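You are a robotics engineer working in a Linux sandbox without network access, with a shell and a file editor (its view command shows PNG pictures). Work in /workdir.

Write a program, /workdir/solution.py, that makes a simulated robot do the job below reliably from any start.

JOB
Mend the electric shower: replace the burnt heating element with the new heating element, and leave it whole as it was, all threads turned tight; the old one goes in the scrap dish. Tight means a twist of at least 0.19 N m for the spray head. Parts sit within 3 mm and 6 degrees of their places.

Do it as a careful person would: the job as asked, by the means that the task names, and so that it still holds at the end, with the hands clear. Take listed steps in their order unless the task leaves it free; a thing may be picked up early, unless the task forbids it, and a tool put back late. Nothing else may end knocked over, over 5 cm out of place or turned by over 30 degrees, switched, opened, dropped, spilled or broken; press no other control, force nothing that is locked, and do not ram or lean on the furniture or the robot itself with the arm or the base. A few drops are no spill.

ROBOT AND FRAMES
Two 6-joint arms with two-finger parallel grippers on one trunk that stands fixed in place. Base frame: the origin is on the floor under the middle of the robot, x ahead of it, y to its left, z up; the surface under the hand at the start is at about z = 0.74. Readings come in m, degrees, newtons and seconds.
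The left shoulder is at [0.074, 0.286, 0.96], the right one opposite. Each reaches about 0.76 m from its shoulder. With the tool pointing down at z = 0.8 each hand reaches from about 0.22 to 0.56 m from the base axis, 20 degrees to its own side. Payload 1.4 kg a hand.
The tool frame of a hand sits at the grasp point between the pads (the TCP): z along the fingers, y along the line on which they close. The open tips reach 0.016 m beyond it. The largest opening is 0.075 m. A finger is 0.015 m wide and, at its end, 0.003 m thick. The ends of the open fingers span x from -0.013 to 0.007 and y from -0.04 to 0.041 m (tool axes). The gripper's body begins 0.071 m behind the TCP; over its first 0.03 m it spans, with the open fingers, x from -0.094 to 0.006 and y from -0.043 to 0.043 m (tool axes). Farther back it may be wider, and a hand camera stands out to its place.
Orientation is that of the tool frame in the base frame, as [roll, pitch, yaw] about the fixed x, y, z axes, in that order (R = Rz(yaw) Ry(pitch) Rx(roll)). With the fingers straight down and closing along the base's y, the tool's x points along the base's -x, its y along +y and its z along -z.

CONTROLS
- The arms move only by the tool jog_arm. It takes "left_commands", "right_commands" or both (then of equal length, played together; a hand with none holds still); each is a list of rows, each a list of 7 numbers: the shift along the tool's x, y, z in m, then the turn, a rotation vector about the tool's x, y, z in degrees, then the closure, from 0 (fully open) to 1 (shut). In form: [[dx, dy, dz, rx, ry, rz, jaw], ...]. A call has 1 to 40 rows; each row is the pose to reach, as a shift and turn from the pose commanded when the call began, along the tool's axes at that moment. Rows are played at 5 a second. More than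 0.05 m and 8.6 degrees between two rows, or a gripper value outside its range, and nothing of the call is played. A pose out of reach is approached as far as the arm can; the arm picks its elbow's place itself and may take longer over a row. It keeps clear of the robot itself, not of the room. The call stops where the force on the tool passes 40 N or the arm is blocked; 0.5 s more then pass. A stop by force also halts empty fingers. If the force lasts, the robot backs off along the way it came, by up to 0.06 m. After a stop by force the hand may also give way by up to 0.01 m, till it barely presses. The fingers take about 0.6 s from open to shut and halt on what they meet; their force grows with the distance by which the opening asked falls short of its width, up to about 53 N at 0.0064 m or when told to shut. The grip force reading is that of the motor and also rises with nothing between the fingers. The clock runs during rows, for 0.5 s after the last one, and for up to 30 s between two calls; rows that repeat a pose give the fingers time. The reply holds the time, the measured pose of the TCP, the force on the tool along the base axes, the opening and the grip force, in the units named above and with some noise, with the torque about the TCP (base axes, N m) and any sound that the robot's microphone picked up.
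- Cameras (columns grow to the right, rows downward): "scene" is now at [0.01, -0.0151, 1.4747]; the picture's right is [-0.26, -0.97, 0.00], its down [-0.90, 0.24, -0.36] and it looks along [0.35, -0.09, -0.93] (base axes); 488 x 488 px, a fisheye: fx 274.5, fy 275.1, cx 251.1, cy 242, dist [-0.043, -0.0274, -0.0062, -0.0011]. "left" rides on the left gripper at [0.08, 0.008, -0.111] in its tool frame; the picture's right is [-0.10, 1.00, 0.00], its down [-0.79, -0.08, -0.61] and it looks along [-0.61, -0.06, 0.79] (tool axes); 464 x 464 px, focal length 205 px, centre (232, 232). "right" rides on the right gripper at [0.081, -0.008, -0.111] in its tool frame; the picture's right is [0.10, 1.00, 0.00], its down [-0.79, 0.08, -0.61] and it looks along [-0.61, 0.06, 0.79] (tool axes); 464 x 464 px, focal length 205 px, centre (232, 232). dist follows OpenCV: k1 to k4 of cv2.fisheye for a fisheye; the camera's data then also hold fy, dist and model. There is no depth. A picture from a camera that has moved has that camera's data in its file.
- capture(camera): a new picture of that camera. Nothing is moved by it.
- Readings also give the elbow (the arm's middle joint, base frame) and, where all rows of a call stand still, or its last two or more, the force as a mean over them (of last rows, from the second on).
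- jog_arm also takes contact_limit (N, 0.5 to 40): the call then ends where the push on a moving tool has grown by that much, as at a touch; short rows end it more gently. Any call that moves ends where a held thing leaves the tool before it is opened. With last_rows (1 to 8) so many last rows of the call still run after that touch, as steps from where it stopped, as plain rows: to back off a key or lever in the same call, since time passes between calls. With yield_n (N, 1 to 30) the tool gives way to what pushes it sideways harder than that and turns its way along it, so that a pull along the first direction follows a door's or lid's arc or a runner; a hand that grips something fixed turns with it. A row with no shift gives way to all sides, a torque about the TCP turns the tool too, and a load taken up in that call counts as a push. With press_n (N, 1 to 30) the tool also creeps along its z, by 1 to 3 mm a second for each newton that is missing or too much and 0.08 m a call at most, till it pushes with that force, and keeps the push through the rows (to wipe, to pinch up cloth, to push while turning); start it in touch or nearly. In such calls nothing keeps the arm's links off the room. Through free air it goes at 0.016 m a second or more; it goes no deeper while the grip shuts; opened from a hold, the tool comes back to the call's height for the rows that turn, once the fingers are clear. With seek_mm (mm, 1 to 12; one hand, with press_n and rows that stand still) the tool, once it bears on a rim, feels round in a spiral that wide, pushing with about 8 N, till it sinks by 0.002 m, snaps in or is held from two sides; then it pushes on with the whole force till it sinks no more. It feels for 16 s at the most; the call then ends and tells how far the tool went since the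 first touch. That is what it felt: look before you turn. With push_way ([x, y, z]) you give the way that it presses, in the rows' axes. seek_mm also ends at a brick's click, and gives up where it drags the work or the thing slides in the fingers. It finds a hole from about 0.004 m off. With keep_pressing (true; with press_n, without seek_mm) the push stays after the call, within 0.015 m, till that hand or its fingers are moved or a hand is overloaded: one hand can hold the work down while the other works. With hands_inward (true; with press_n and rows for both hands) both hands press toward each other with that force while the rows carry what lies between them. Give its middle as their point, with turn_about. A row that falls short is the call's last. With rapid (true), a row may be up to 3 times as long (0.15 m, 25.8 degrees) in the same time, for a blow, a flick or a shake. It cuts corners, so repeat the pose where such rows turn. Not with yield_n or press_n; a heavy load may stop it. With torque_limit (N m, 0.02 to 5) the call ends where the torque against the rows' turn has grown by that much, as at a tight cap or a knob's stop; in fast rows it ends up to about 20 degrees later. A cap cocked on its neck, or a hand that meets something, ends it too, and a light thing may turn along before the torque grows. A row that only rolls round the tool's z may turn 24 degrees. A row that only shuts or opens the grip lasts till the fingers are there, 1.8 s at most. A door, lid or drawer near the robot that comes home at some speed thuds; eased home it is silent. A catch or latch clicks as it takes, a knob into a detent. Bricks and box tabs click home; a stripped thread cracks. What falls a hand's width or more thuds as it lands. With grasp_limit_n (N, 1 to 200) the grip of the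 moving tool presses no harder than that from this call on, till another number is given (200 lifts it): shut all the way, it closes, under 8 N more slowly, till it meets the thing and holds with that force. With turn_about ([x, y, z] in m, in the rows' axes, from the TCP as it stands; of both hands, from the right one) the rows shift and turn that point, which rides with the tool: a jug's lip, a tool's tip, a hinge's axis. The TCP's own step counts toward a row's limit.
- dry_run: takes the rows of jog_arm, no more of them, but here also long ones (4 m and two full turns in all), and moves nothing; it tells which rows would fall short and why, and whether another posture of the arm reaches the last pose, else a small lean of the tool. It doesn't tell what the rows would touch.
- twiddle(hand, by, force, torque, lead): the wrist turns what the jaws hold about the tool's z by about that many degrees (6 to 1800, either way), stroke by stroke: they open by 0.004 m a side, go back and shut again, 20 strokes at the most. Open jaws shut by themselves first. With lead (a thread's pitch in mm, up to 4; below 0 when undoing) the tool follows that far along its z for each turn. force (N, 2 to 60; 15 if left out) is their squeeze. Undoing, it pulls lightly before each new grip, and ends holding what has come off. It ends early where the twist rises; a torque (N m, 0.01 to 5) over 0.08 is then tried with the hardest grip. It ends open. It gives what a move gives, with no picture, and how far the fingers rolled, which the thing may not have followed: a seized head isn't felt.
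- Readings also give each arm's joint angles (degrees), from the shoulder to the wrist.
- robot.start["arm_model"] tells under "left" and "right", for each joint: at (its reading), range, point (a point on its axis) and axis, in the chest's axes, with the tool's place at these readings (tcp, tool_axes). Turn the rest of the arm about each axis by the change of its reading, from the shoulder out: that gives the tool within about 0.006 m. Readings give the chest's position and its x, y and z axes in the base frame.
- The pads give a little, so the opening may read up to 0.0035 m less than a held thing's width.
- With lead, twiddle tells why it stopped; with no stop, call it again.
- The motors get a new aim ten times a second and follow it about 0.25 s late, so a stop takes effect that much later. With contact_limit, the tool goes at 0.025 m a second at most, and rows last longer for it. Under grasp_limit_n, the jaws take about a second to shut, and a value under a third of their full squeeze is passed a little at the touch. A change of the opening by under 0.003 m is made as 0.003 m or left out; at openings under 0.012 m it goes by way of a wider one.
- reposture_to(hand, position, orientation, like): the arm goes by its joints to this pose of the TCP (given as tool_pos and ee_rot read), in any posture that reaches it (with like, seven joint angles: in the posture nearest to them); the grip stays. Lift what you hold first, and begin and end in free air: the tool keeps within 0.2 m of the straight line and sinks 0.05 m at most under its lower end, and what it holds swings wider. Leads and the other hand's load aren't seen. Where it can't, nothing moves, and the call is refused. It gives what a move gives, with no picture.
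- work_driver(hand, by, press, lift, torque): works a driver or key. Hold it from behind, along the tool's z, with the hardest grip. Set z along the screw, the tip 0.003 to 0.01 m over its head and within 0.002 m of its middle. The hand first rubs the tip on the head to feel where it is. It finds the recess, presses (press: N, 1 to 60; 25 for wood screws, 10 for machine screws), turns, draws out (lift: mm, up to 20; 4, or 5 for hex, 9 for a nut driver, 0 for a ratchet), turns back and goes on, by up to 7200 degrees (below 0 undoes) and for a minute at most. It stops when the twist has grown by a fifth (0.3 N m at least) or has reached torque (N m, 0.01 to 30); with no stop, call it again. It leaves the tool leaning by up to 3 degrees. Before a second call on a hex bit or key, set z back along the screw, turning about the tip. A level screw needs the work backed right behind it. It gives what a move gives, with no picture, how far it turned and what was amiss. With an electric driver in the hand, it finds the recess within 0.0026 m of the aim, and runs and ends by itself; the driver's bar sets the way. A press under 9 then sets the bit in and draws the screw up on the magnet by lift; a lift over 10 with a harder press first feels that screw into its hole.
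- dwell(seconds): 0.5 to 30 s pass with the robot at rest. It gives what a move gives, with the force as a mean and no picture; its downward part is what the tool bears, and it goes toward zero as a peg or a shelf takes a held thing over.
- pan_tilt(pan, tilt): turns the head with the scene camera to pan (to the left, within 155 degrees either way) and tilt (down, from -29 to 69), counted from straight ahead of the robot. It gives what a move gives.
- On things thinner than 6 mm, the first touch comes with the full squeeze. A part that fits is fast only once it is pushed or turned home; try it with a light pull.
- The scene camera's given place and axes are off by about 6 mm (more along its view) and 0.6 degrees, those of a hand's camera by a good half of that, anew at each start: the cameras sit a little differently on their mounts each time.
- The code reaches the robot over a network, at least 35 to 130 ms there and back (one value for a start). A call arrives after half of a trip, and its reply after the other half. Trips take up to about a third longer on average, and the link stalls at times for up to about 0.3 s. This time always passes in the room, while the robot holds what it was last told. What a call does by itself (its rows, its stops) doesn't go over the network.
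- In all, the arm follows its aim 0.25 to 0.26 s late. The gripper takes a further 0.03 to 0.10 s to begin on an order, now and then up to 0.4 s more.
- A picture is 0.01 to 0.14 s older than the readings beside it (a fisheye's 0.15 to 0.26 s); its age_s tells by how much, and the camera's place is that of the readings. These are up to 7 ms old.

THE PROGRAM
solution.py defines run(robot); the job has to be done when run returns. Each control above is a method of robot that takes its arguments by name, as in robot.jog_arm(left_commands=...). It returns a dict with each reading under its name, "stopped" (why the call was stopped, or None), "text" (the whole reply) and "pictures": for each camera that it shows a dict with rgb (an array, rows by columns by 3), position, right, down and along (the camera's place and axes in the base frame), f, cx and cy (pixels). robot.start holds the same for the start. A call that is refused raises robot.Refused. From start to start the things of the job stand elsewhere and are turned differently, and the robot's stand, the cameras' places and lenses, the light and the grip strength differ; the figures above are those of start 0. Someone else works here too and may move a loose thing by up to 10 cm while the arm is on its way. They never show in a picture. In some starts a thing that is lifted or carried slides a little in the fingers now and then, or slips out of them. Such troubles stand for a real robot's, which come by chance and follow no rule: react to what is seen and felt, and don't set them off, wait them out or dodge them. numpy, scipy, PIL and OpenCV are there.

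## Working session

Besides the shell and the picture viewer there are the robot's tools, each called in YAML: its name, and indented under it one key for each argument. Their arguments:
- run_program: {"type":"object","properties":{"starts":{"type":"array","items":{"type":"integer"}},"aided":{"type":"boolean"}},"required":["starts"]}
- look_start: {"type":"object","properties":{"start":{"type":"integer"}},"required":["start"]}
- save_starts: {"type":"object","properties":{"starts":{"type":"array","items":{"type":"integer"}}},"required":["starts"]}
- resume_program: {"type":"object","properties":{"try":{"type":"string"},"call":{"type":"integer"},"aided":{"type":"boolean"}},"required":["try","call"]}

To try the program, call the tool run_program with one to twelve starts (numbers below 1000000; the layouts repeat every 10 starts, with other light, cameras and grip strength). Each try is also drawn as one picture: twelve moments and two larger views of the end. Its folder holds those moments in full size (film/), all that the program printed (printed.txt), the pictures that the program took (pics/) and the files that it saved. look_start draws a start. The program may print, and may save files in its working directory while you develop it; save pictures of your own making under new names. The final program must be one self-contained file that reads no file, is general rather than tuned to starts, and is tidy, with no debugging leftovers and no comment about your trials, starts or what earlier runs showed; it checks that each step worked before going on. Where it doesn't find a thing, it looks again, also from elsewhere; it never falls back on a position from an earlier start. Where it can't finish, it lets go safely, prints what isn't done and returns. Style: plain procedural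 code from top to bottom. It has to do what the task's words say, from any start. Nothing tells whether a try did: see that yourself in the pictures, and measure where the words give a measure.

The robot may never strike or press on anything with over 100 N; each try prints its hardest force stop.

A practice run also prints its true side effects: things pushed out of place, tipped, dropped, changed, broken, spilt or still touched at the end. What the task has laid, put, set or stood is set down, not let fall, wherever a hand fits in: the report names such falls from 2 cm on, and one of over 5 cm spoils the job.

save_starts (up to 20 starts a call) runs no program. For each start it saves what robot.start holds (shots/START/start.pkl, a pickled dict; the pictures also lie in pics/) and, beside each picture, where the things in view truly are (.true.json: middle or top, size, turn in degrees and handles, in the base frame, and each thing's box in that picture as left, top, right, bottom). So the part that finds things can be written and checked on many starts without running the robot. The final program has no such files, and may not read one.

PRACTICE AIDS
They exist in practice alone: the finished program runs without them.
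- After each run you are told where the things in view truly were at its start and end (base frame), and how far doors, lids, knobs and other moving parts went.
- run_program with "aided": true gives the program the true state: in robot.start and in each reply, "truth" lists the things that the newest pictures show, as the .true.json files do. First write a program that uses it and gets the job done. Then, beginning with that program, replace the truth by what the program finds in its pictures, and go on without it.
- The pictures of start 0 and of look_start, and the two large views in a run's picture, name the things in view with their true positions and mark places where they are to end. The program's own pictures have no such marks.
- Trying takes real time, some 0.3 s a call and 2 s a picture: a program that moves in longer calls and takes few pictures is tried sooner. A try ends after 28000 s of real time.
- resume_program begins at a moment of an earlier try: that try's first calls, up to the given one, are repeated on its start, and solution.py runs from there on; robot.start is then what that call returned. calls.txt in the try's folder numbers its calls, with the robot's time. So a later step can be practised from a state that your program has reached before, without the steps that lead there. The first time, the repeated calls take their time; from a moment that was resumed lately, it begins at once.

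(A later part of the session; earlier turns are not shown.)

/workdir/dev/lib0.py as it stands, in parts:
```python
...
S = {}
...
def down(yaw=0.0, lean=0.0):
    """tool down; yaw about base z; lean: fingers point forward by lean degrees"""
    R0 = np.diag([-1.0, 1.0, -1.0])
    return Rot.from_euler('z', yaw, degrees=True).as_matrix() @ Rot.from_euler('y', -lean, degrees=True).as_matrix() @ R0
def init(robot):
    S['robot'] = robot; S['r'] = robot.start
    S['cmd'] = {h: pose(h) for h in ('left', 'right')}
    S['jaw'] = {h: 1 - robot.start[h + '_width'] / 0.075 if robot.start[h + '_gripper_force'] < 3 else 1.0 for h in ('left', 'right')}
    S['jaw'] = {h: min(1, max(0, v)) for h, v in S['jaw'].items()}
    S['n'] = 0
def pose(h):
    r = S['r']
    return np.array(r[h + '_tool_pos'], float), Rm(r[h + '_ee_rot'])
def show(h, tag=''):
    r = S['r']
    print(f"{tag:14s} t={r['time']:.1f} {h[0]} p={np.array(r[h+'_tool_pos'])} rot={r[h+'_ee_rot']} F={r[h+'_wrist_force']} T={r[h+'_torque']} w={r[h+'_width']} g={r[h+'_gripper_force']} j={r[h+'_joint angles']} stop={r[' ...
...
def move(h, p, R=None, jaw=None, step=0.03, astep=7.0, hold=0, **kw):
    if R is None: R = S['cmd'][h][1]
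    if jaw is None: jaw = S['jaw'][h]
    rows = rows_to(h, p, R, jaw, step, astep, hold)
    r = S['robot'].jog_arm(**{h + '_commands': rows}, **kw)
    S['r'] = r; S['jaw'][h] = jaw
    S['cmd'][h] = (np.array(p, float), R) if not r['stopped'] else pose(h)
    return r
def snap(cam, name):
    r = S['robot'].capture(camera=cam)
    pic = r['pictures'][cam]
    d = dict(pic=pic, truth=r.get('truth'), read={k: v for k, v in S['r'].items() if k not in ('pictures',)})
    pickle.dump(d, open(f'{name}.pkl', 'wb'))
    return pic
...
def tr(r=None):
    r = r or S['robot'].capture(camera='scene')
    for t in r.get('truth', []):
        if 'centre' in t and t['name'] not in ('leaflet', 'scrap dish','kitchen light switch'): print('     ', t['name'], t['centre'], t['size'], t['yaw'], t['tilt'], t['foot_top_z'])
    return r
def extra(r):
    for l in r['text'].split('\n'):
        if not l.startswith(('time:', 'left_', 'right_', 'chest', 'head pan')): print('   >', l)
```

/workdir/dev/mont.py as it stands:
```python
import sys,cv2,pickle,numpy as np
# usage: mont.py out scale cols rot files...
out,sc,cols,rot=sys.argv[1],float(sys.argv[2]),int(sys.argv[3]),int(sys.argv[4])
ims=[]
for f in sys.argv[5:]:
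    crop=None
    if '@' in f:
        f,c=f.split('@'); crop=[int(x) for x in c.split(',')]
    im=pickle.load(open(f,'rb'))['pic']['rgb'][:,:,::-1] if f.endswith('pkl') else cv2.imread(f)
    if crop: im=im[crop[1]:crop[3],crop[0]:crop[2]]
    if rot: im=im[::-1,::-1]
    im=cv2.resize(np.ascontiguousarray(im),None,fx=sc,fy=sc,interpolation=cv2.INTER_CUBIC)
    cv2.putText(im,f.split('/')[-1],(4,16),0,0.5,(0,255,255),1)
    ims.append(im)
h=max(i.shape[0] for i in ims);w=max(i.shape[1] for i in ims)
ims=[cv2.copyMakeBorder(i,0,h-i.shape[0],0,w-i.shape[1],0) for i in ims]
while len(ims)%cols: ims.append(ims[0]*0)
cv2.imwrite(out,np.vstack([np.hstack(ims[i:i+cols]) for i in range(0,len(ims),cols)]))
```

```bash
cd /workdir/dev; cat > e5.py <<'EOF'
def run(robot):
    init(robot)
    S['jaw']['left'] = 1.0; S['jaw']['right'] = 1.0
    c = np.array([0.428, -0.084, 0])
    move('right', c + [0, 0, 0.94], down(60, 0), step=0.01); show('right', 'lift'); tr(); snap('left', 'l0'); snap('right', 'r0')
    move('right', [0.33, -0.24, 0.93], down(0, 0)); show('right'); snap('right', 'r1')
    move('right', [0.33, -0.24, 0.83]); show('right')
    r = move('right', [0.33, -0.24, 0.805], step=0.005, contact_limit=6); show('right'); extra(r); tr()
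    move('right', S['cmd']['right'][0], jaw=0.0)
    move('right', [0.33, -0.24, 0.92]); tr()
    move('right', c + [-0.03, 0, 0.90], down(-20, 0)); show('right'); snap('right', 'r2')
    move('right', c + [0, 0, 0.865], down(-20, 0)); show('right'); snap('right', 'r3')
    move('right', c + [-0.02, -0.03, 0.865], down(30, 25)); show('right'); snap('right', 'r4')
    move('right', c + [0.04, -0.0, 0.88], down(0, -10)); show('right'); snap('right', 'r5')
    snap('left', 'l1'); tr()
EOF
cat lib0.py e5.py > ../solution.py
```

```text
(no output)
```

resume_program:
  try: "006_start5"
  call: 66
  aided: true

```text
start 5: the program ran to its end; ended at 173 s after 22 calls; force stops 0; side effects: wj shower is still touched; picture: runs/007_start5/film.png
truly, at the start (base frame, m): electric shower middle [0.493, -0.101, 0.77], turned -110.0 degrees; new heating element middle [0.497, -0.357, 0.771], turned -100.0 degrees; spray head middle [0.487, -0.117, 0.822], turned -110.0 degrees; scrap dish top [0.505, 0.119, 0.744], turned -93.0 degrees; scrap dish middle [0.505, 0.119, 0.752], turned -93.0 degrees; card holder middle [0.497, -0.357, 0.747], turned -100.0 degrees
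truly, at the end (base frame, m): electric shower middle [0.423, -0.068, 0.77], turned -72.0 degrees; baffle plate middle [0.429, -0.084, 0.828], turned -72.0 degrees; new heating element middle [0.497, -0.357, 0.771], turned -100.0 degrees; heating chamber middle [0.429, -0.085, 0.793], turned -72.0 degrees; spray head middle [0.33, -0.237, 0.776], turned -15.0 degrees; scrap dish top [0.505, 0.119, 0.744], turned -93.0 degrees; scrap dish middle [0.505, 0.119, 0.752], turned -93.0 degrees; card holder middle [0.497, -0.357, 0.747], turned -100.0 degrees; leaflet middle [0.82, -0.176, 0.873], turned -90.0 degrees
 F=[0.1, 0.6, -0.5] T=[0.01, 0.02, -0.04] w=0.0556 g=60.0 j=[10.9, 21.9, 0.0, 119.6, 38.0, 90.3, 10.6] stop=None
   > right joints allow a turn about the tool's z of: [110.0, -130.0]
      electric shower [0.423, -0.068, 0.77] [0.194, 0.112, 0.06] -72.0 0 [0.74, 0.8]
      baffle plate [0.429, -0.084, 0.828] [0.08, 0.08, 0.025] -72.0 0 [0.815, 0.84]
      new heating element [0.497, -0.357, 0.771] [0.025, 0.025, 0.049] -100.0 0 [0.747, 0.796]
      heating chamber [0.429, -0.085, 0.793] [0.05, 0.05, 0.056] -72.0 0 [0.765, 0.821]
      spray head [0.332, -0.241, 0.778] [0.116, 0.116, 0.072] -14.0 1 [0.741, 0.815]
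      card holder [0.497, -0.357, 0.747] [0.08, 0.07, 0.014] -100.0 0 [0.74, 0.754]
      electric shower [0.423, -0.068, 0.77] [0.194, 0.112, 0.06] -72.0 0 [0.74, 0.8]
      baffle plate [0.429, -0.084, 0.828] [0.08, 0.08, 0.025] -72.0 0 [0.815, 0.84]
      new heating element [0.497, -0.357, 0.771] [0.025, 0.025, 0.049] -100.0 0 [0.747, 0.796]
      heating chamber [0.429, -0.085, 0.793] [0.05, 0.05, 0.056] -72.0 0 [0.765, 0.821]
      spray head [0.33, -0.237, 0.776] [0.116, 0.116, 0.072] -15.0 0 [0.74, 0.812]
      card holder [0.497, -0.357, 0.747] [0.08, 0.07, 0.014] -100.0 0 [0.74, 0.754]
               t=167.6 r p=[ 0.3978 -0.0834  0.9054] rot=[179.5, 0.9, 160.5] F=[-1.7, -1.3, 0.1] T=[0.01, 0.02, 0.03] w=0.0746 g=0.0 j=[28.2, 35.8, 0.0, 74.2, 68.9, 90.3, 47.6] stop=None
               t=168.6 r p=[ 0.4244 -0.0846  0.8725] rot=[-179.9, 0.2, 160.2] F=[-1.7, -1.9, -0.1] T=[0.0, 0.02, 0.01] w=0.0746 g=0.1 j=[26.4, 43.8, 0.0, 68.5, 67.6, 90.3, 46.1] stop=None
               t=170.9 r p=[ 0.4071 -0.1143  0.8679] rot=[-179.5, 25.0, -149.5] F=[-1.2, -1.9, 0.7] T=[0.06, 0.0, -0.01] w=0.0746 g=0.1 j=[28.2, 18.4, 0.0, 110.2, 26.4, 89.5, -2.1] stop=None
               t=173.0 r p=[ 0.4568 -0.0891  0.8845] rot=[178.7, -3.5, -175.0] F=[-5.5, -2.1, -1.3] T=[-0.01, -0.05, 0.02] w=0.0746 g=0.0 j=[25.2, 61.8, 0.0, 33.6, 87.5, 87.6, 20.1] stop=None
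      electric shower [0.423, -0.068, 0.77] [0.194, 0.112, 0.06] -72.0 0 [0.74, 0.8]
      baffle plate [0.429, -0.084, 0.828] [0.08, 0.08, 0.025] -72.0 0 [0.815, 0.84]
      new heating element [0.497, -0.357, 0.771] [0.025, 0.025, 0.049] -100.0 0 [0.747, 0.796]
      heating chamber [0.429, -0.085, 0.793] [0.05, 0.05, 0.056] -72.0 0 [0.765, 0.821]
      spray head [0.33, -0.237, 0.776] [0.116, 0.116, 0.072] -15.0 0 [0.74, 0.812]
      card holder [0.497, -0.357, 0.747] [0.08, 0.07, 0.014] -100.0 0 [0.74, 0.754]
```

```bash
cd /workdir; R=runs/007_start5; python3 dev/mont.py tmp/m.png 1.3 3 1 $R/l[01].pkl $R/r[0-5].pkl; cat $R/printed.txt | cut -c1-170
```

```text
lift           t=157.7 r p=[ 0.4285 -0.0836  0.9457] rot=[-179.7, 0.5, -119.8] F=[-2.9, -2.3, -1.4] T=[0.02, 0.01, 0.0] w=0.0556 g=59.6 j=[33.1, 48.1, 0.0, 44.2, 87.1, 90
      electric shower [0.423, -0.068, 0.77] [0.194, 0.112, 0.06] -72.0 0 [0.74, 0.8]
      baffle plate [0.429, -0.084, 0.828] [0.08, 0.08, 0.025] -72.0 0 [0.815, 0.84]
      new heating element [0.497, -0.357, 0.771] [0.025, 0.025, 0.049] -100.0 0 [0.747, 0.796]
      heating chamber [0.429, -0.085, 0.793] [0.05, 0.05, 0.056] -72.0 0 [0.765, 0.821]
      spray head [0.429, -0.083, 0.912] [0.116, 0.116, 0.072] 46.0 1 [0.874, 0.949]
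      card holder [0.497, -0.357, 0.747] [0.08, 0.07, 0.014] -100.0 0 [0.74, 0.754]
               t=160.3 r p=[ 0.3306 -0.2389  0.9326] rot=[-179.8, 0.0, -179.4] F=[2.6, 1.5, 0.5] T=[-0.04, 0.08, -0.03] w=0.0556 g=60.3 j=[11.2, 11.5, 0.0, 102.7, 65.8, 9
               t=161.8 r p=[ 0.3318 -0.24    0.8355] rot=[-179.8, 0.6, -179.7] F=[-0.8, -0.5, 0.7] T=[0.01, 0.06, 0.0] w=0.0556 g=59.5 j=[10.9, 18.9, 0.0, 116.9, 43.7, 90
               t=163.3 r p=[ 0.3305 -0.2405  0.8103] rot=[-179.8, 0.6, -179.7] F=[0.1, 0.6, -0.5] T=[0.01, 0.02, -0.04] w=0.0556 g=60.0 j=[10.9, 21.9, 0.0, 119.6, 38.0, 9
   > right joints allow a turn about the tool's z of: [110.0, -130.0]
      electric shower [0.423, -0.068, 0.77] [0.194, 0.112, 0.06] -72.0 0 [0.74, 0.8]
      baffle plate [0.429, -0.084, 0.828] [0.08, 0.08, 0.025] -72.0 0 [0.815, 0.84]
      new heating element [0.497, -0.357, 0.771] [0.025, 0.025, 0.049] -100.0 0 [0.747, 0.796]
      heating chamber [0.429, -0.085, 0.793] [0.05, 0.05, 0.056] -72.0 0 [0.765, 0.821]
      spray head [0.332, -0.241, 0.778] [0.116, 0.116, 0.072] -14.0 1 [0.741, 0.815]
      card holder [0.497, -0.357, 0.747] [0.08, 0.07, 0.014] -100.0 0 [0.74, 0.754]
      electric shower [0.423, -0.068, 0.77] [0.194, 0.112, 0.06] -72.0 0 [0.74, 0.8]
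      baffle plate [0.429, -0.084, 0.828] [0.08, 0.08, 0.025] -72.0 0 [0.815, 0.84]
      new heating element [0.497, -0.357, 0.771] [0.025, 0.025, 0.049] -100.0 0 [0.747, 0.796]
      heating chamber [0.429, -0.085, 0.793] [0.05, 0.05, 0.056] -72.0 0 [0.765, 0.821]
      spray head [0.33, -0.237, 0.776] [0.116, 0.116, 0.072] -15.0 0 [0.74, 0.812]
      card holder [0.497, -0.357, 0.747] [0.08, 0.07, 0.014] -100.0 0 [0.74, 0.754]
               t=167.6 r p=[ 0.3978 -0.0834  0.9054] rot=[179.5, 0.9, 160.5] F=[-1.7, -1.3, 0.1] T=[0.01, 0.02, 0.03] w=0.0746 g=0.0 j=[28.2, 35.8, 0.0, 74.2, 68.9, 90.3,
               t=168.6 r p=[ 0.4244 -0.0846  0.8725] rot=[-179.9, 0.2, 160.2] F=[-1.7, -1.9, -0.1] T=[0.0, 0.02, 0.01] w=0.0746 g=0.1 j=[26.4, 43.8, 0.0, 68.5, 67.6, 90.3
               t=170.9 r p=[ 0.4071 -0.1143  0.8679] rot=[-179.5, 25.0, -149.5] F=[-1.2, -1.9, 0.7] T=[0.06, 0.0, -0.01] w=0.0746 g=0.1 j=[28.2, 18.4, 0.0, 110.2, 26.4, 8
               t=173.0 r p=[ 0.4568 -0.0891  0.8845] rot=[178.7, -3.5, -175.0] F=[-5.5, -2.1, -1.3] T=[-0.01, -0.05, 0.02] w=0.0746 g=0.0 j=[25.2, 61.8, 0.0, 33.6, 87.5, 
      electric shower [0.423, -0.068, 0.77] [0.194, 0.112, 0.06] -72.0 0 [0.74, 0.8]
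      baffle plate [0.429, -0.084, 0.828] [0.08, 0.08, 0.025] -72.0 0 [0.815, 0.84]
      new heating element [0.497, -0.357, 0.771] [0.025, 0.025, 0.049] -100.0 0 [0.747, 0.796]
      heating chamber [0.429, -0.085, 0.793] [0.05, 0.05, 0.056] -72.0 0 [0.765, 0.821]
      spray head [0.33, -0.237, 0.776] [0.116, 0.116, 0.072] -15.0 0 [0.74, 0.812]
      card holder [0.497, -0.357, 0.747] [0.08, 0.07, 0.014] -100.0 0 [0.74, 0.754]
```

View /workdir/tmp/m.png

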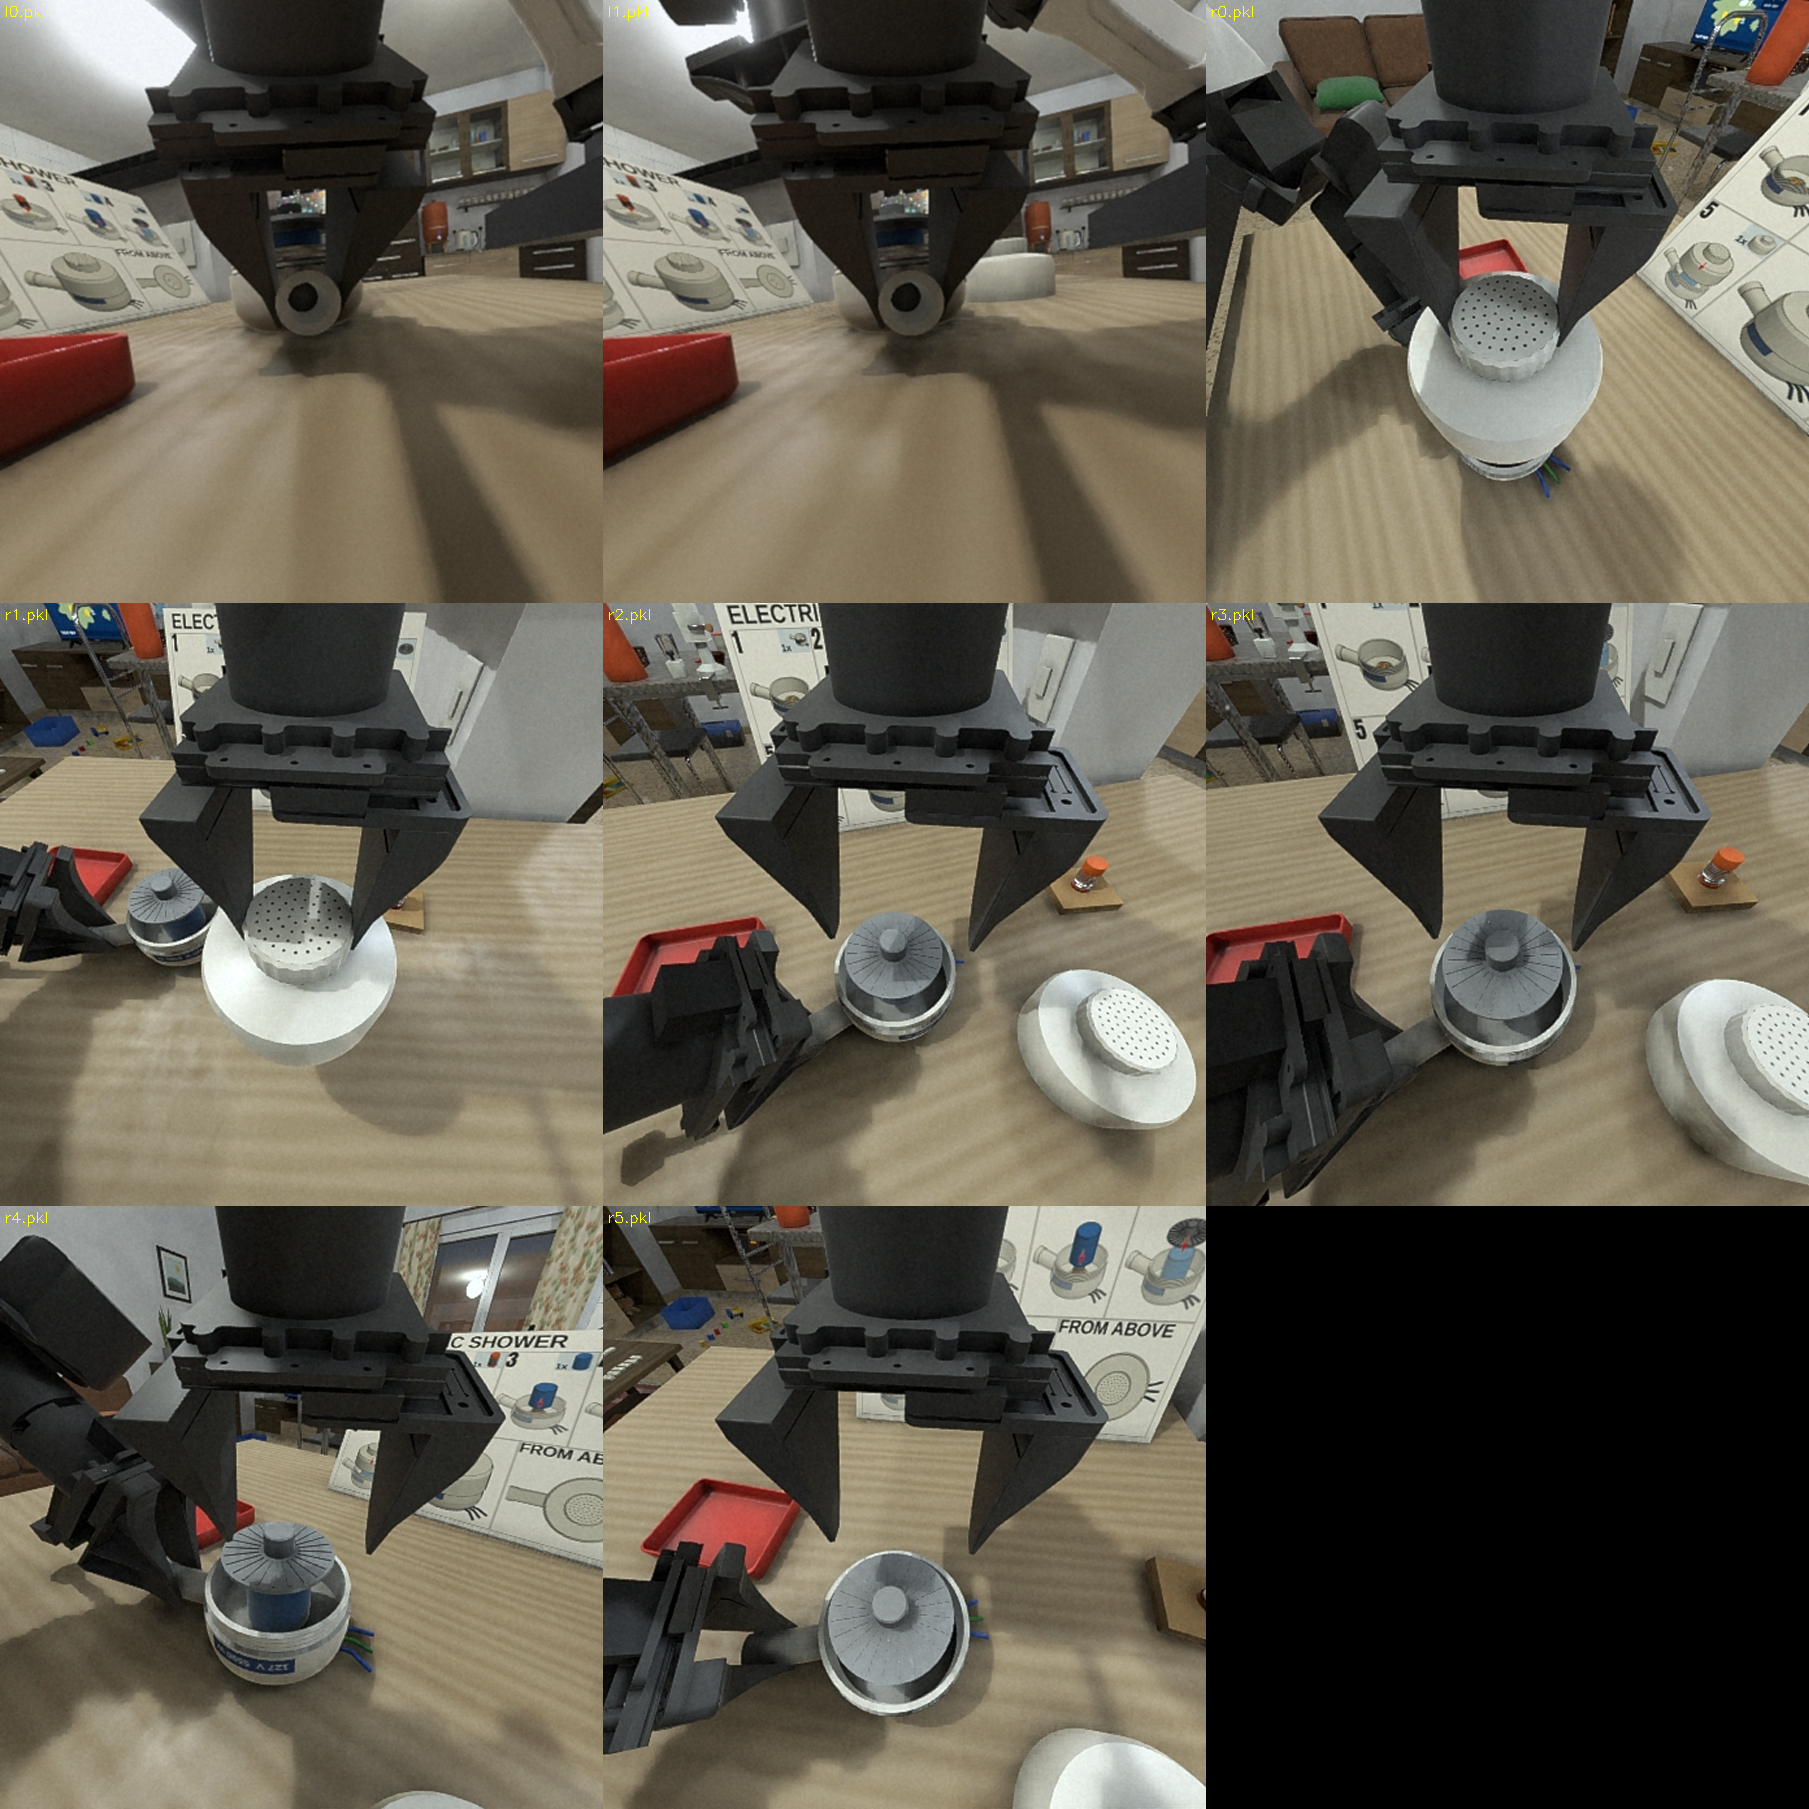

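```bash
cd /workdir/dev; tail -5 ../runs/007_start5/calls.txt; cat > e6.py <<'EOF'
def tr2():
    r = S['robot'].capture(camera='scene')
    for t in r.get('truth', []):
        if 'centre' in t and t['name'] not in ('leaflet', 'scrap dish','kitchen light switch','card holder','spray head'): print('     ', t['name'], t['centre'], t['size'], t['yaw'], t['tilt'], t['foot_top_z'])
def run(robot):
    init(robot)
    S['jaw']['left'] = 1.0; S['jaw']['right'] = 0.0
    c = np.array([0.429, -0.084, 0])
    move('right', c + [0, 0, 0.87], down(-20, 0), jaw=0.4)
    move('right', c + [0, 0, 0.841], step=0.01); show('right'); snap('right', 'a0')
    move('right', c + [0, 0, 0.841], jaw=1.0); show('right', 'shut'); snap('right', 'a1')
    r = move('right', c + [0, 0, 0.865], step=0.004); show('right', 'lift'); extra(r); snap('right', 'a2'); tr2()
    move('right', c + [0, 0, 0.88])
    move('right', [0.52, -0.2, 0.86], down(0, 0)); snap('right', 'a3')
    move('right', [0.52, -0.2, 0.785]); show('right')
    r = move('right', [0.52, -0.2, 0.762], step=0.005, contact_limit=6); show('right'); extra(r)
    move('right', S['cmd']['right'][0], jaw=0.0)
    move('right', [0.52, -0.2, 0.86]); snap('right', 'a4'); tr2()
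    move('right', c + [0, 0, 0.86], down(-20, 0)); snap('right', 'b0')
    move('right', c + [0, 0, 0.815], step=0.01); show('right'); snap('right', 'b1')
    move('right', c + [0, 0, 0.815], jaw=1.0); show('right', 'shut'); snap('right', 'b2')
    for z in (0.825, 0.835, 0.845):
        r = move('right', c + [0, 0, z], step=0.004, hold=2); show('right', 'lift'); show('left'); extra(r); tr2()
    snap('right', 'b3')
EOF
cat lib0.py e6.py > ../solution.py
```

```text
84 171.0 s capture
85 173.0 s jog_arm
86 173.1 s capture
87 173.1 s capture
88 173.2 s capture
```

resume_program:
  try: "007_start5"
  call: 85
  aided: true

```text
start 5: the program ran to its end; ended at 198 s after 30 calls; force stops 0; side effects: wj shower is still touched; wj chamber is still touched; picture: runs/008_start5/film.png
truly, at the start (base frame, m): electric shower middle [0.493, -0.101, 0.77], turned -110.0 degrees; new heating element middle [0.497, -0.357, 0.771], turned -100.0 degrees; spray head middle [0.487, -0.117, 0.822], turned -110.0 degrees; scrap dish top [0.505, 0.119, 0.744], turned -93.0 degrees; scrap dish middle [0.505, 0.119, 0.752], turned -93.0 degrees; card holder middle [0.497, -0.357, 0.747], turned -100.0 degrees
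truly, at the end (base frame, m): electric shower middle [0.427, -0.073, 0.777], turned -71.0 degrees; baffle plate middle [0.52, -0.202, 0.752], turned -49.0 degrees; new heating element middle [0.497, -0.357, 0.771], turned -100.0 degrees; heating chamber middle [0.432, -0.089, 0.801], turned -72.0 degrees; spray head middle [0.33, -0.237, 0.776], turned -15.0 degrees; scrap dish middle [0.505, 0.119, 0.752], turned -93.0 degrees; card holder middle [0.497, -0.357, 0.747], turned -100.0 degrees; leaflet middle [0.82, -0.176, 0.873], turned -90.0 degrees
truly, parts that move: kitchen light switch slides from 0 (shut) to 4 (open) mm: -0 at the start, -0 to -0 on the way, -0 at the end
.06, -0.13, 0.0] w=0.0483 g=59.8 j=[26.0, 48.5, 0.0, 73.5, 58.3, 89.6, 45.6] stop=None
lift           t=194.1 r p=[ 0.4283 -0.085   0.818 ] rot=[-179.8, -0.4, 160.4] F=[-2.7, -0.8, -2.3] T=[0.07, -0.2, 0.05] w=0.0483 g=60.2 j=[26.0, 48.5, 0.0, 73.1, 58.9, 89.9, 45.6] stop=None
               t=194.1 l p=[0.3952 0.0012 0.775 ] rot=[179.6, 50.6, 108.9] F=[1.1, -0.5, 0.2] T=[-0.05, 0.17, 0.01] w=0.0264 g=59.9 j=[34.1, 35.0, 0.0, 124.8, -24.1, 62.6, -25.5] stop=None
   > right joints allow a turn about the tool's z of: [70.0, -170.0]
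      electric shower [0.424, -0.069, 0.771] [0.194, 0.112, 0.06] -71.0 0 [0.741, 0.802]
      baffle plate [0.52, -0.202, 0.752] [0.08, 0.08, 0.025] -49.0 0 [0.74, 0.765]
      new heating element [0.497, -0.357, 0.771] [0.025, 0.025, 0.049] -100.0 0 [0.747, 0.796]
      heating chamber [0.43, -0.085, 0.795] [0.05, 0.05, 0.056] -71.0 0 [0.766, 0.823]
lift           t=195.7 r p=[ 0.4293 -0.0863  0.8216] rot=[-179.2, -0.2, 160.4] F=[-2.5, 0.3, -4.7] T=[0.01, -0.3, 0.06] w=0.0483 g=59.4 j=[26.0, 48.5, 0.0, 72.1, 60.1, 90.4, 45.6] stop=None
               t=195.7 l p=[ 0.3962 -0.0009  0.7767] rot=[179.6, 51.3, 108.9] F=[0.4, -0.9, 0.1] T=[-0.1, 0.21, 0.03] w=0.0264 g=59.7 j=[34.1, 35.0, 0.0, 124.8, -24.8, 62.3, -25.2] stop=None
   > right joints allow a turn about the tool's z of: [70.0, -170.0]
      electric shower [0.426, -0.071, 0.774] [0.194, 0.112, 0.06] -71.0 1 [0.742, 0.806]
      baffle plate [0.52, -0.202, 0.752] [0.08, 0.08, 0.025] -49.0 0 [0.74, 0.765]
      new heating element [0.497, -0.357, 0.771] [0.025, 0.025, 0.049] -100.0 0 [0.747, 0.796]
      heating chamber [0.431, -0.087, 0.798] [0.05, 0.05, 0.056] -71.0 1 [0.769, 0.826]
lift           t=197.3 r p=[ 0.4302 -0.0876  0.8254] rot=[-178.6, 0.1, 160.4] F=[-1.0, 0.0, -5.0] T=[-0.06, -0.28, 0.01] w=0.0483 g=59.7 j=[26.0, 48.5, 0.0, 71.3, 61.2, 91.0, 45.6] stop=None
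               t=197.3 l p=[ 0.3976 -0.0028  0.7788] rot=[179.5, 52.0, 108.8] F=[-0.1, 0.0, 0.4] T=[-0.1, 0.18, 0.04] w=0.0264 g=59.9 j=[34.1, 35.0, 0.0, 124.8, -25.6, 62.0, -24.9] stop=None
   > right joints allow a turn about the tool's z of: [70.0, -170.0]
      electric shower [0.427, -0.073, 0.777] [0.194, 0.112, 0.06] -71.0 2 [0.744, 0.811]
      baffle plate [0.52, -0.202, 0.752] [0.08, 0.08, 0.025] -49.0 0 [0.74, 0.765]
      new heating element [0.497, -0.357, 0.771] [0.025, 0.025, 0.049] -100.0 0 [0.747, 0.796]
      heating chamber [0.432, -0.089, 0.801] [0.05, 0.05, 0.056] -72.0 2 [0.772, 0.83]
```

```bash
cd /workdir; R=$(ls -d runs/* | tail -1); echo $R; python3 dev/mont.py tmp/m.png 1.3 3 1 $R/a[0-4].pkl $R/b[0-3].pkl; cat $R/printed.txt | cut -c1-150; tail -30 $R/calls.txt | tr '\n' ';'
```

```text
runs/008_start5
               t=175.5 r p=[ 0.4292 -0.0837  0.8424] rot=[179.7, -0.4, 159.7] F=[4.2, 2.6, 0.2] T=[-0.03, 0.08, 0.02] w=0.0445 g=0.1 j=[25.9, 46.6, 0.
shut           t=177.1 r p=[ 0.4282 -0.0838  0.8413] rot=[179.9, -0.5, 159.7] F=[-0.8, -1.1, 1.8] T=[0.04, -0.02, -0.01] w=0.0211 g=59.8 j=[26.0, 46.8
lift           t=179.1 r p=[ 0.4278 -0.084   0.857 ] rot=[-179.6, -1.0, 159.7] F=[0.3, -0.5, -1.0] T=[0.03, 0.03, 0.02] w=0.0211 g=59.8 j=[26.0, 46.4,
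   > right joints allow a turn about the tool's z of: [70.0, -170.0]
      electric shower [0.423, -0.068, 0.77] [0.194, 0.112, 0.06] -72.0 0 [0.74, 0.8]
      baffle plate [0.429, -0.086, 0.842] [0.08, 0.08, 0.025] -69.0 1 [0.829, 0.855]
      new heating element [0.497, -0.357, 0.771] [0.025, 0.025, 0.049] -100.0 0 [0.747, 0.796]
      heating chamber [0.429, -0.085, 0.793] [0.05, 0.05, 0.056] -72.0 0 [0.765, 0.821]
               t=183.1 r p=[ 0.5184 -0.2017  0.7871] rot=[180.0, 0.1, 179.5] F=[3.0, 0.1, 0.1] T=[-0.04, 0.02, -0.01] w=0.0211 g=60.0 j=[11.0, 66.4, 0
               t=185.0 r p=[ 0.5191 -0.2007  0.7666] rot=[-179.9, 0.0, 179.5] F=[1.8, 1.4, 1.3] T=[0.05, 0.03, -0.02] w=0.0211 g=59.7 j=[11.2, 68.5, 0
   > right joints allow a turn about the tool's z of: [110.0, -130.0]
   > stopped in row 5 (right hand): the force on the tool changed by as much as was asked; the commanded pose now lies on the row's line, as far along
      electric shower [0.423, -0.068, 0.77] [0.194, 0.112, 0.06] -72.0 0 [0.74, 0.8]
      baffle plate [0.52, -0.202, 0.752] [0.08, 0.08, 0.025] -49.0 0 [0.74, 0.765]
      new heating element [0.497, -0.357, 0.771] [0.025, 0.025, 0.049] -100.0 0 [0.747, 0.796]
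      heating chamber [0.429, -0.085, 0.793] [0.05, 0.05, 0.056] -72.0 0 [0.765, 0.821]
               t=190.9 r p=[ 0.429  -0.0844  0.8186] rot=[179.9, -0.2, 160.3] F=[0.2, 0.6, 0.8] T=[0.0, 0.0, -0.02] w=0.075 g=0.1 j=[26.0, 48.3, 0.0, 
shut           t=192.4 r p=[ 0.4283 -0.0839  0.8164] rot=[179.9, -0.5, 160.4] F=[-1.4, -0.4, 0.6] T=[0.06, -0.13, 0.0] w=0.0483 g=59.8 j=[26.0, 48.5, 
lift           t=194.1 r p=[ 0.4283 -0.085   0.818 ] rot=[-179.8, -0.4, 160.4] F=[-2.7, -0.8, -2.3] T=[0.07, -0.2, 0.05] w=0.0483 g=60.2 j=[26.0, 48.5
               t=194.1 l p=[0.3952 0.0012 0.775 ] rot=[179.6, 50.6, 108.9] F=[1.1, -0.5, 0.2] T=[-0.05, 0.17, 0.01] w=0.0264 g=59.9 j=[34.1, 35.0, 0.0
   > right joints allow a turn about the tool's z of: [70.0, -170.0]
      electric shower [0.424, -0.069, 0.771] [0.194, 0.112, 0.06] -71.0 0 [0.741, 0.802]
      baffle plate [0.52, -0.202, 0.752] [0.08, 0.08, 0.025] -49.0 0 [0.74, 0.765]
      new heating element [0.497, -0.357, 0.771] [0.025, 0.025, 0.049] -100.0 0 [0.747, 0.796]
      heating chamber [0.43, -0.085, 0.795] [0.05, 0.05, 0.056] -71.0 0 [0.766, 0.823]
lift           t=195.7 r p=[ 0.4293 -0.0863  0.8216] rot=[-179.2, -0.2, 160.4] F=[-2.5, 0.3, -4.7] T=[0.01, -0.3, 0.06] w=0.0483 g=59.4 j=[26.0, 48.5,
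               t=195.7 l p=[ 0.3962 -0.0009  0.7767] rot=[179.6, 51.3, 108.9] F=[0.4, -0.9, 0.1] T=[-0.1, 0.21, 0.03] w=0.0264 g=59.7 j=[34.1, 35.0, 0
   > right joints allow a turn about the tool's z of: [70.0, -170.0]
      electric shower [0.426, -0.071, 0.774] [0.194, 0.112, 0.06] -71.0 1 [0.742, 0.806]
      baffle plate [0.52, -0.202, 0.752] [0.08, 0.08, 0.025] -49.0 0 [0.74, 0.765]
      new heating element [0.497, -0.357, 0.771] [0.025, 0.025, 0.049] -100.0 0 [0.747, 0.796]
      heating chamber [0.431, -0.087, 0.798] [0.05, 0.05, 0.056] -71.0 1 [0.769, 0.826]
lift           t=197.3 r p=[ 0.4302 -0.0876  0.8254] rot=[-178.6, 0.1, 160.4] F=[-1.0, 0.0, -5.0] T=[-0.06, -0.28, 0.01] w=0.0483 g=59.7 j=[26.0, 48.5
               t=197.3 l p=[ 0.3976 -0.0028  0.7788] rot=[179.5, 52.0, 108.8] F=[-0.1, 0.0, 0.4] T=[-0.1, 0.18, 0.04] w=0.0264 g=59.9 j=[34.1, 35.0, 0
   > right joints allow a turn about the tool's z of: [70.0, -170.0]
      electric shower [0.427, -0.073, 0.777] [0.194, 0.112, 0.06] -71.0 2 [0.744, 0.811]
      baffle plate [0.52, -0.202, 0.752] [0.08, 0.08, 0.025] -49.0 0 [0.74, 0.765]
      new heating element [0.497, -0.357, 0.771] [0.025, 0.025, 0.049] -100.0 0 [0.747, 0.796]
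      heating chamber [0.432, -0.089, 0.801] [0.05, 0.05, 0.056] -72.0 2 [0.772, 0.83]
86 174.3 s jog_arm;87 175.5 s jog_arm;88 175.6 s capture;89 177.1 s jog_arm;90 177.2 s capture;91 179.1 s jog_arm;92 179.2 s capture;93 179.3 s capture;94 180.2 s jog_arm;95 181.8 s jog_arm;96 181.9 s capture;97 183.1 s jog_arm;98 185.0 s jog_arm;99 186.1 s jog_arm;100 187.5 s jog_arm;101 187.6 s capture;102 187.7 s capture;103 189.2 s jog_arm;104 189.3 s capture;105 190.9 s jog_arm;106 190.9 s capture;107 192.4 s jog_arm;108 192.5 s capture;109 194.1 s jog_arm;110 194.1 s capture;111 195.7 s jog_arm;112 195.8 s capture;113 197.3 s jog_arm;114 197.4 s capture;115 197.5 s capture;
```

View /workdir/tmp/m.png

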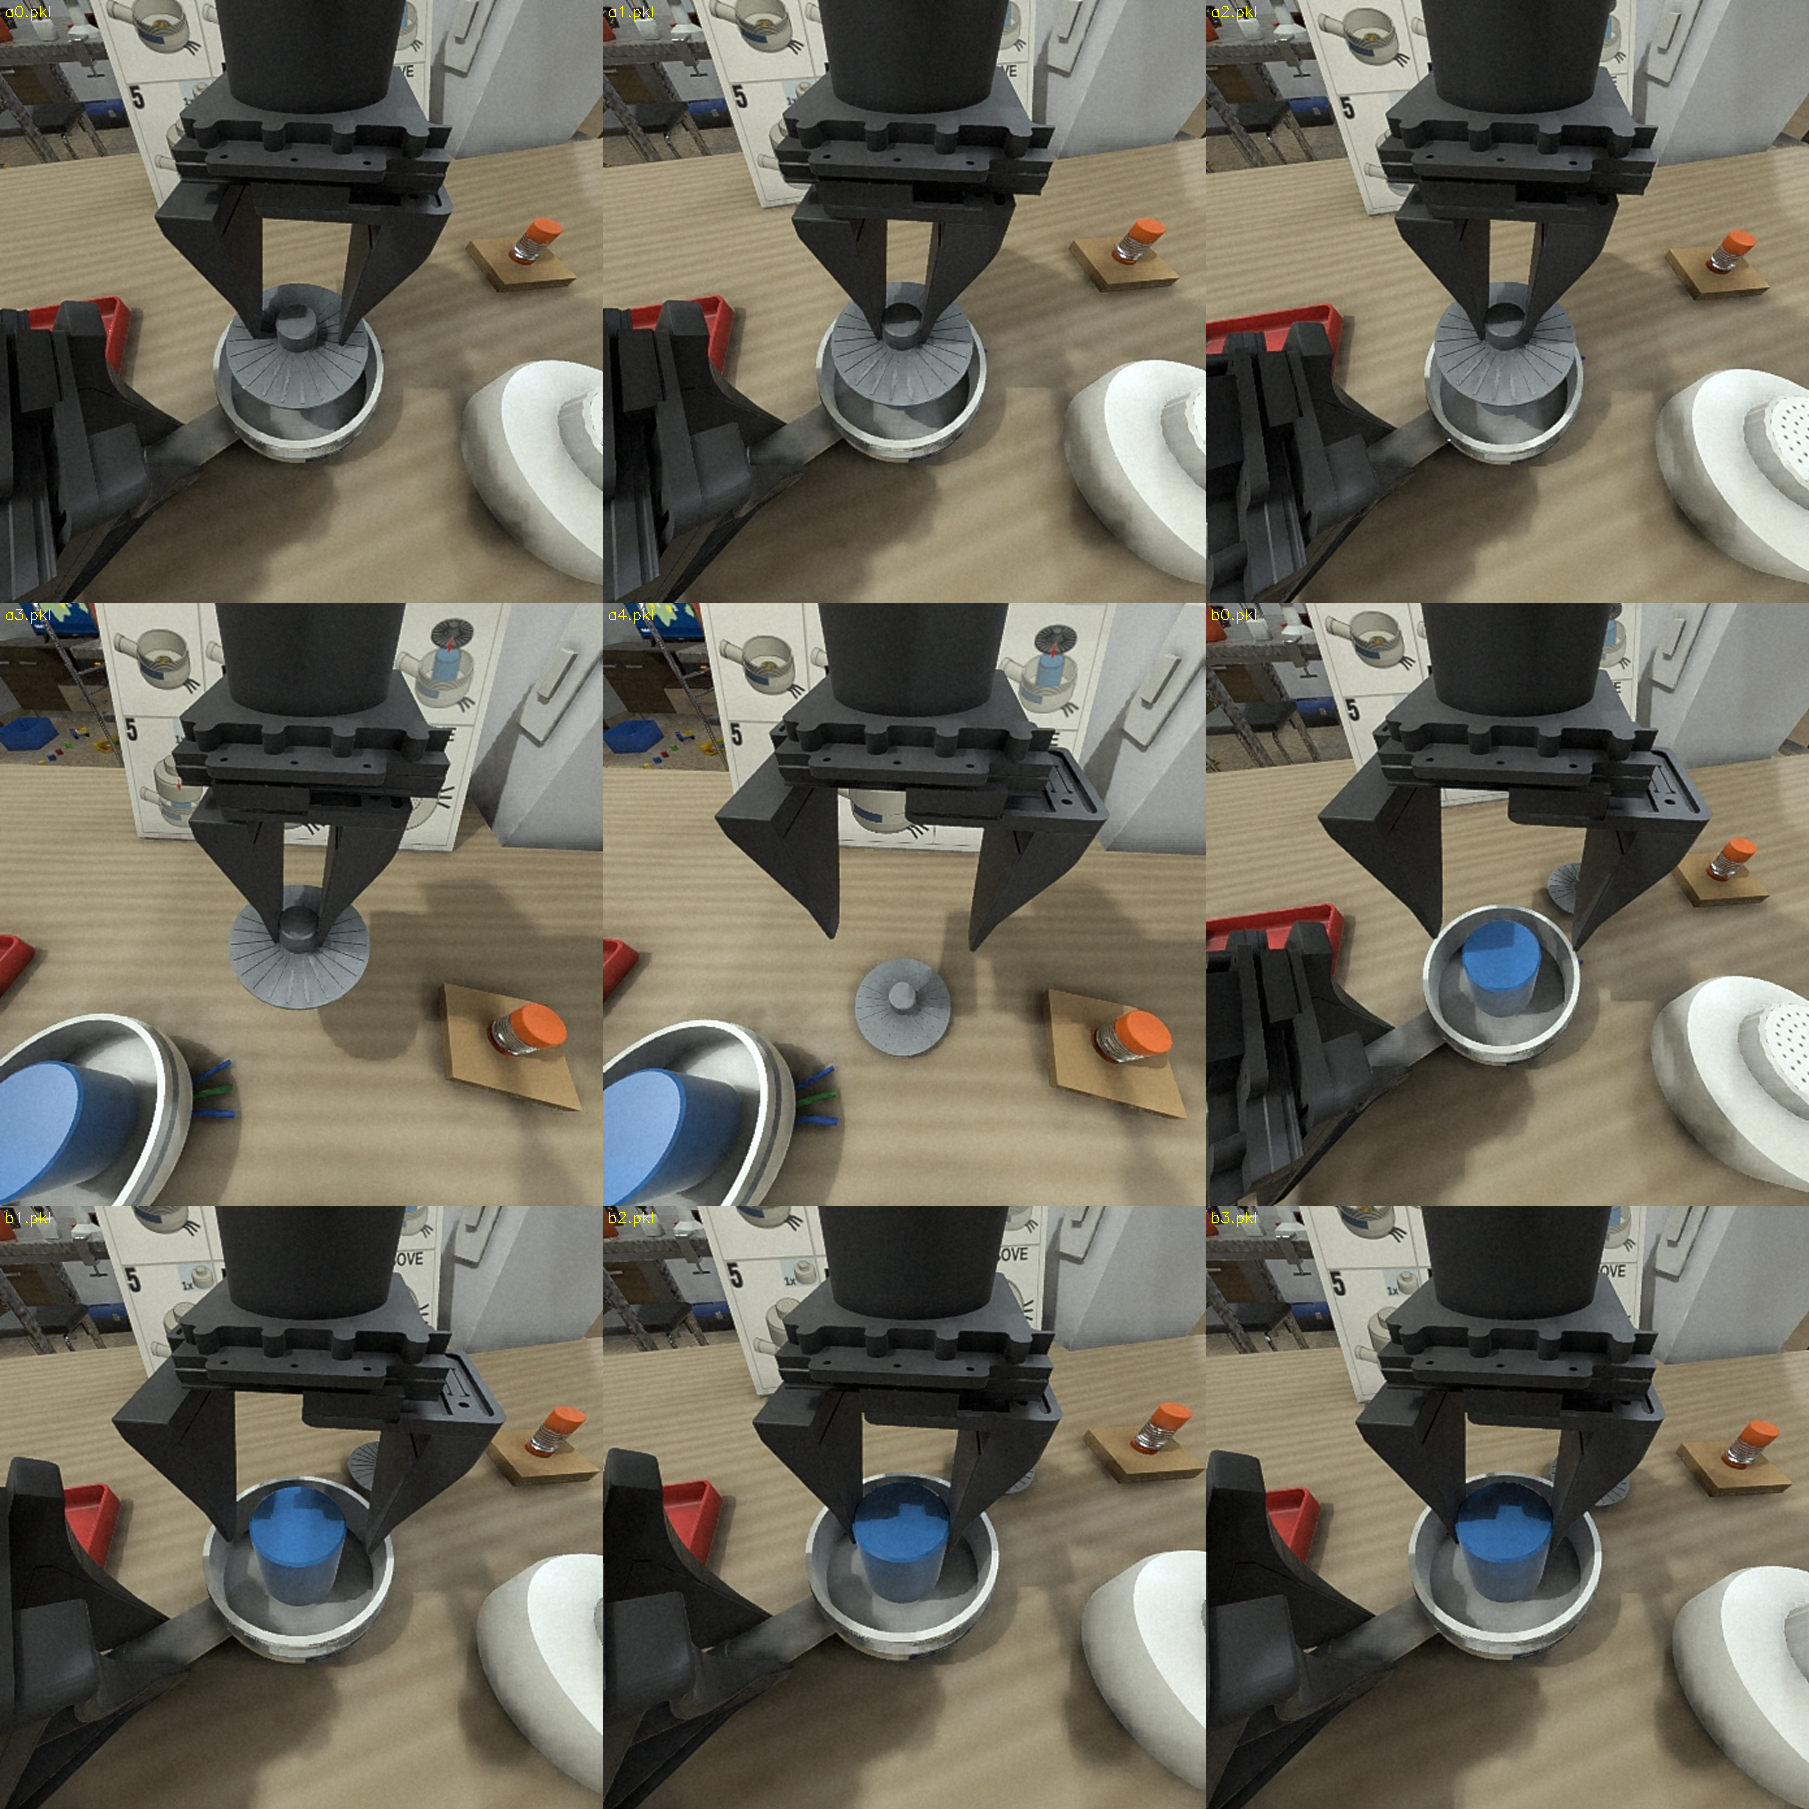

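```bash
cd /workdir/dev; grep stopped ../runs/008_start5/printed.txt; cat > e7.py <<'EOF'
LOG = []
def log(h, tag):
    r = S['r']
    LOG.append(dict(tag=tag, h=h, cmd=S['cmd'][h], r={k: v for k, v in r.items() if k not in ('pictures', 'truth')}))
    show(h, tag)
    pickle.dump((LOG, S['robot'].start['arm_model']), open('log.pkl', 'wb'))
def run(robot):
    init(robot)
    move('left', [0.3, 0.3, 0.97], down(0, 0))
    h = 'right'
    p = np.array([0.36, -0.1, 0.80])
    move(h, p, down(-20, 0), jaw=1.0); log(h, 'free')
    move(h, p, hold=4); log(h, 'free hold')
    for d in ([0.001, 0, 0], [0.002, 0, 0], [0.004, 0, 0], [0.003, 0, 0], [0.002, 0, 0], [0, 0, 0], [0, 0.001, 0], [0, 0.002, 0], [0, 0.004, 0], [0, 0.002, 0], [0, 0, 0], [0, 0, -0.001], [0, 0, -0.002], [0, 0, -0.004], [0, 0, -0.008]):
        move(h, p + d); log(h, str(d))
    for z in (0.77, 0.756, 0.75, 0.74, 0.73, 0.72, 0.72, 0.70, 0.72, 0.74, 0.76):
        move(h, [0.36, -0.1, z], step=0.005, hold=3); log(h, f'z {z}')
    r = robot.jog_arm(right_commands=[[0, 0, 0, 0, 0, 0, 1]] * 20, press_n=15); S['r'] = r; extra(r); log(h, 'press15')
    r = robot.dwell(seconds=1); S['r'] = r; log(h, 'after')
    r = robot.jog_arm(right_commands=[[0, 0, 0, 0, 0, 0, 1]] * 20, press_n=15, keep_pressing=True); S['r'] = r; extra(r); log(h, 'press15 keep')
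    r = robot.dwell(seconds=1); S['r'] = r; log(h, 'after')
    r = robot.jog_arm(right_commands=[[0, 0, -0.02, 0, 0, 0, 1]] * 3); S['r'] = r; extra(r); log(h, 'up 20')
    S['cmd'][h] = pose(h)
    move(h, [0.3, -0.3, 0.9]); log(h, 'away')
    h = 'left'
    move(h, [0.38, 0.02, 0.85], down(-70, 40), jaw=1.0); log(h, 'free')
    for z in (0.77, 0.752, 0.745, 0.735, 0.72, 0.70, 0.76):
        move(h, [0.38, 0.02, z], step=0.005, hold=3); log(h, f'z {z}')
EOF
cat lib0.py e7.py > ../solution.py
```

```text
               t=185.0 r p=[ 0.5191 -0.2007  0.7666] rot=[-179.9, 0.0, 179.5] F=[1.8, 1.4, 1.3] T=[0.05, 0.03, -0.02] w=0.0211 g=59.7 j=[11.2, 68.5, 0.0, 46.7, 64.8, 90.1, 11.6] stop=stopped in row 5 (right hand): the force on the tool changed by as much as was asked; the commanded pose now lies on the row's line, as far along as the tool got
   > stopped in row 5 (right hand): the force on the tool changed by as much as was asked; the commanded pose now lies on the row's line, as far along as the tool got
```

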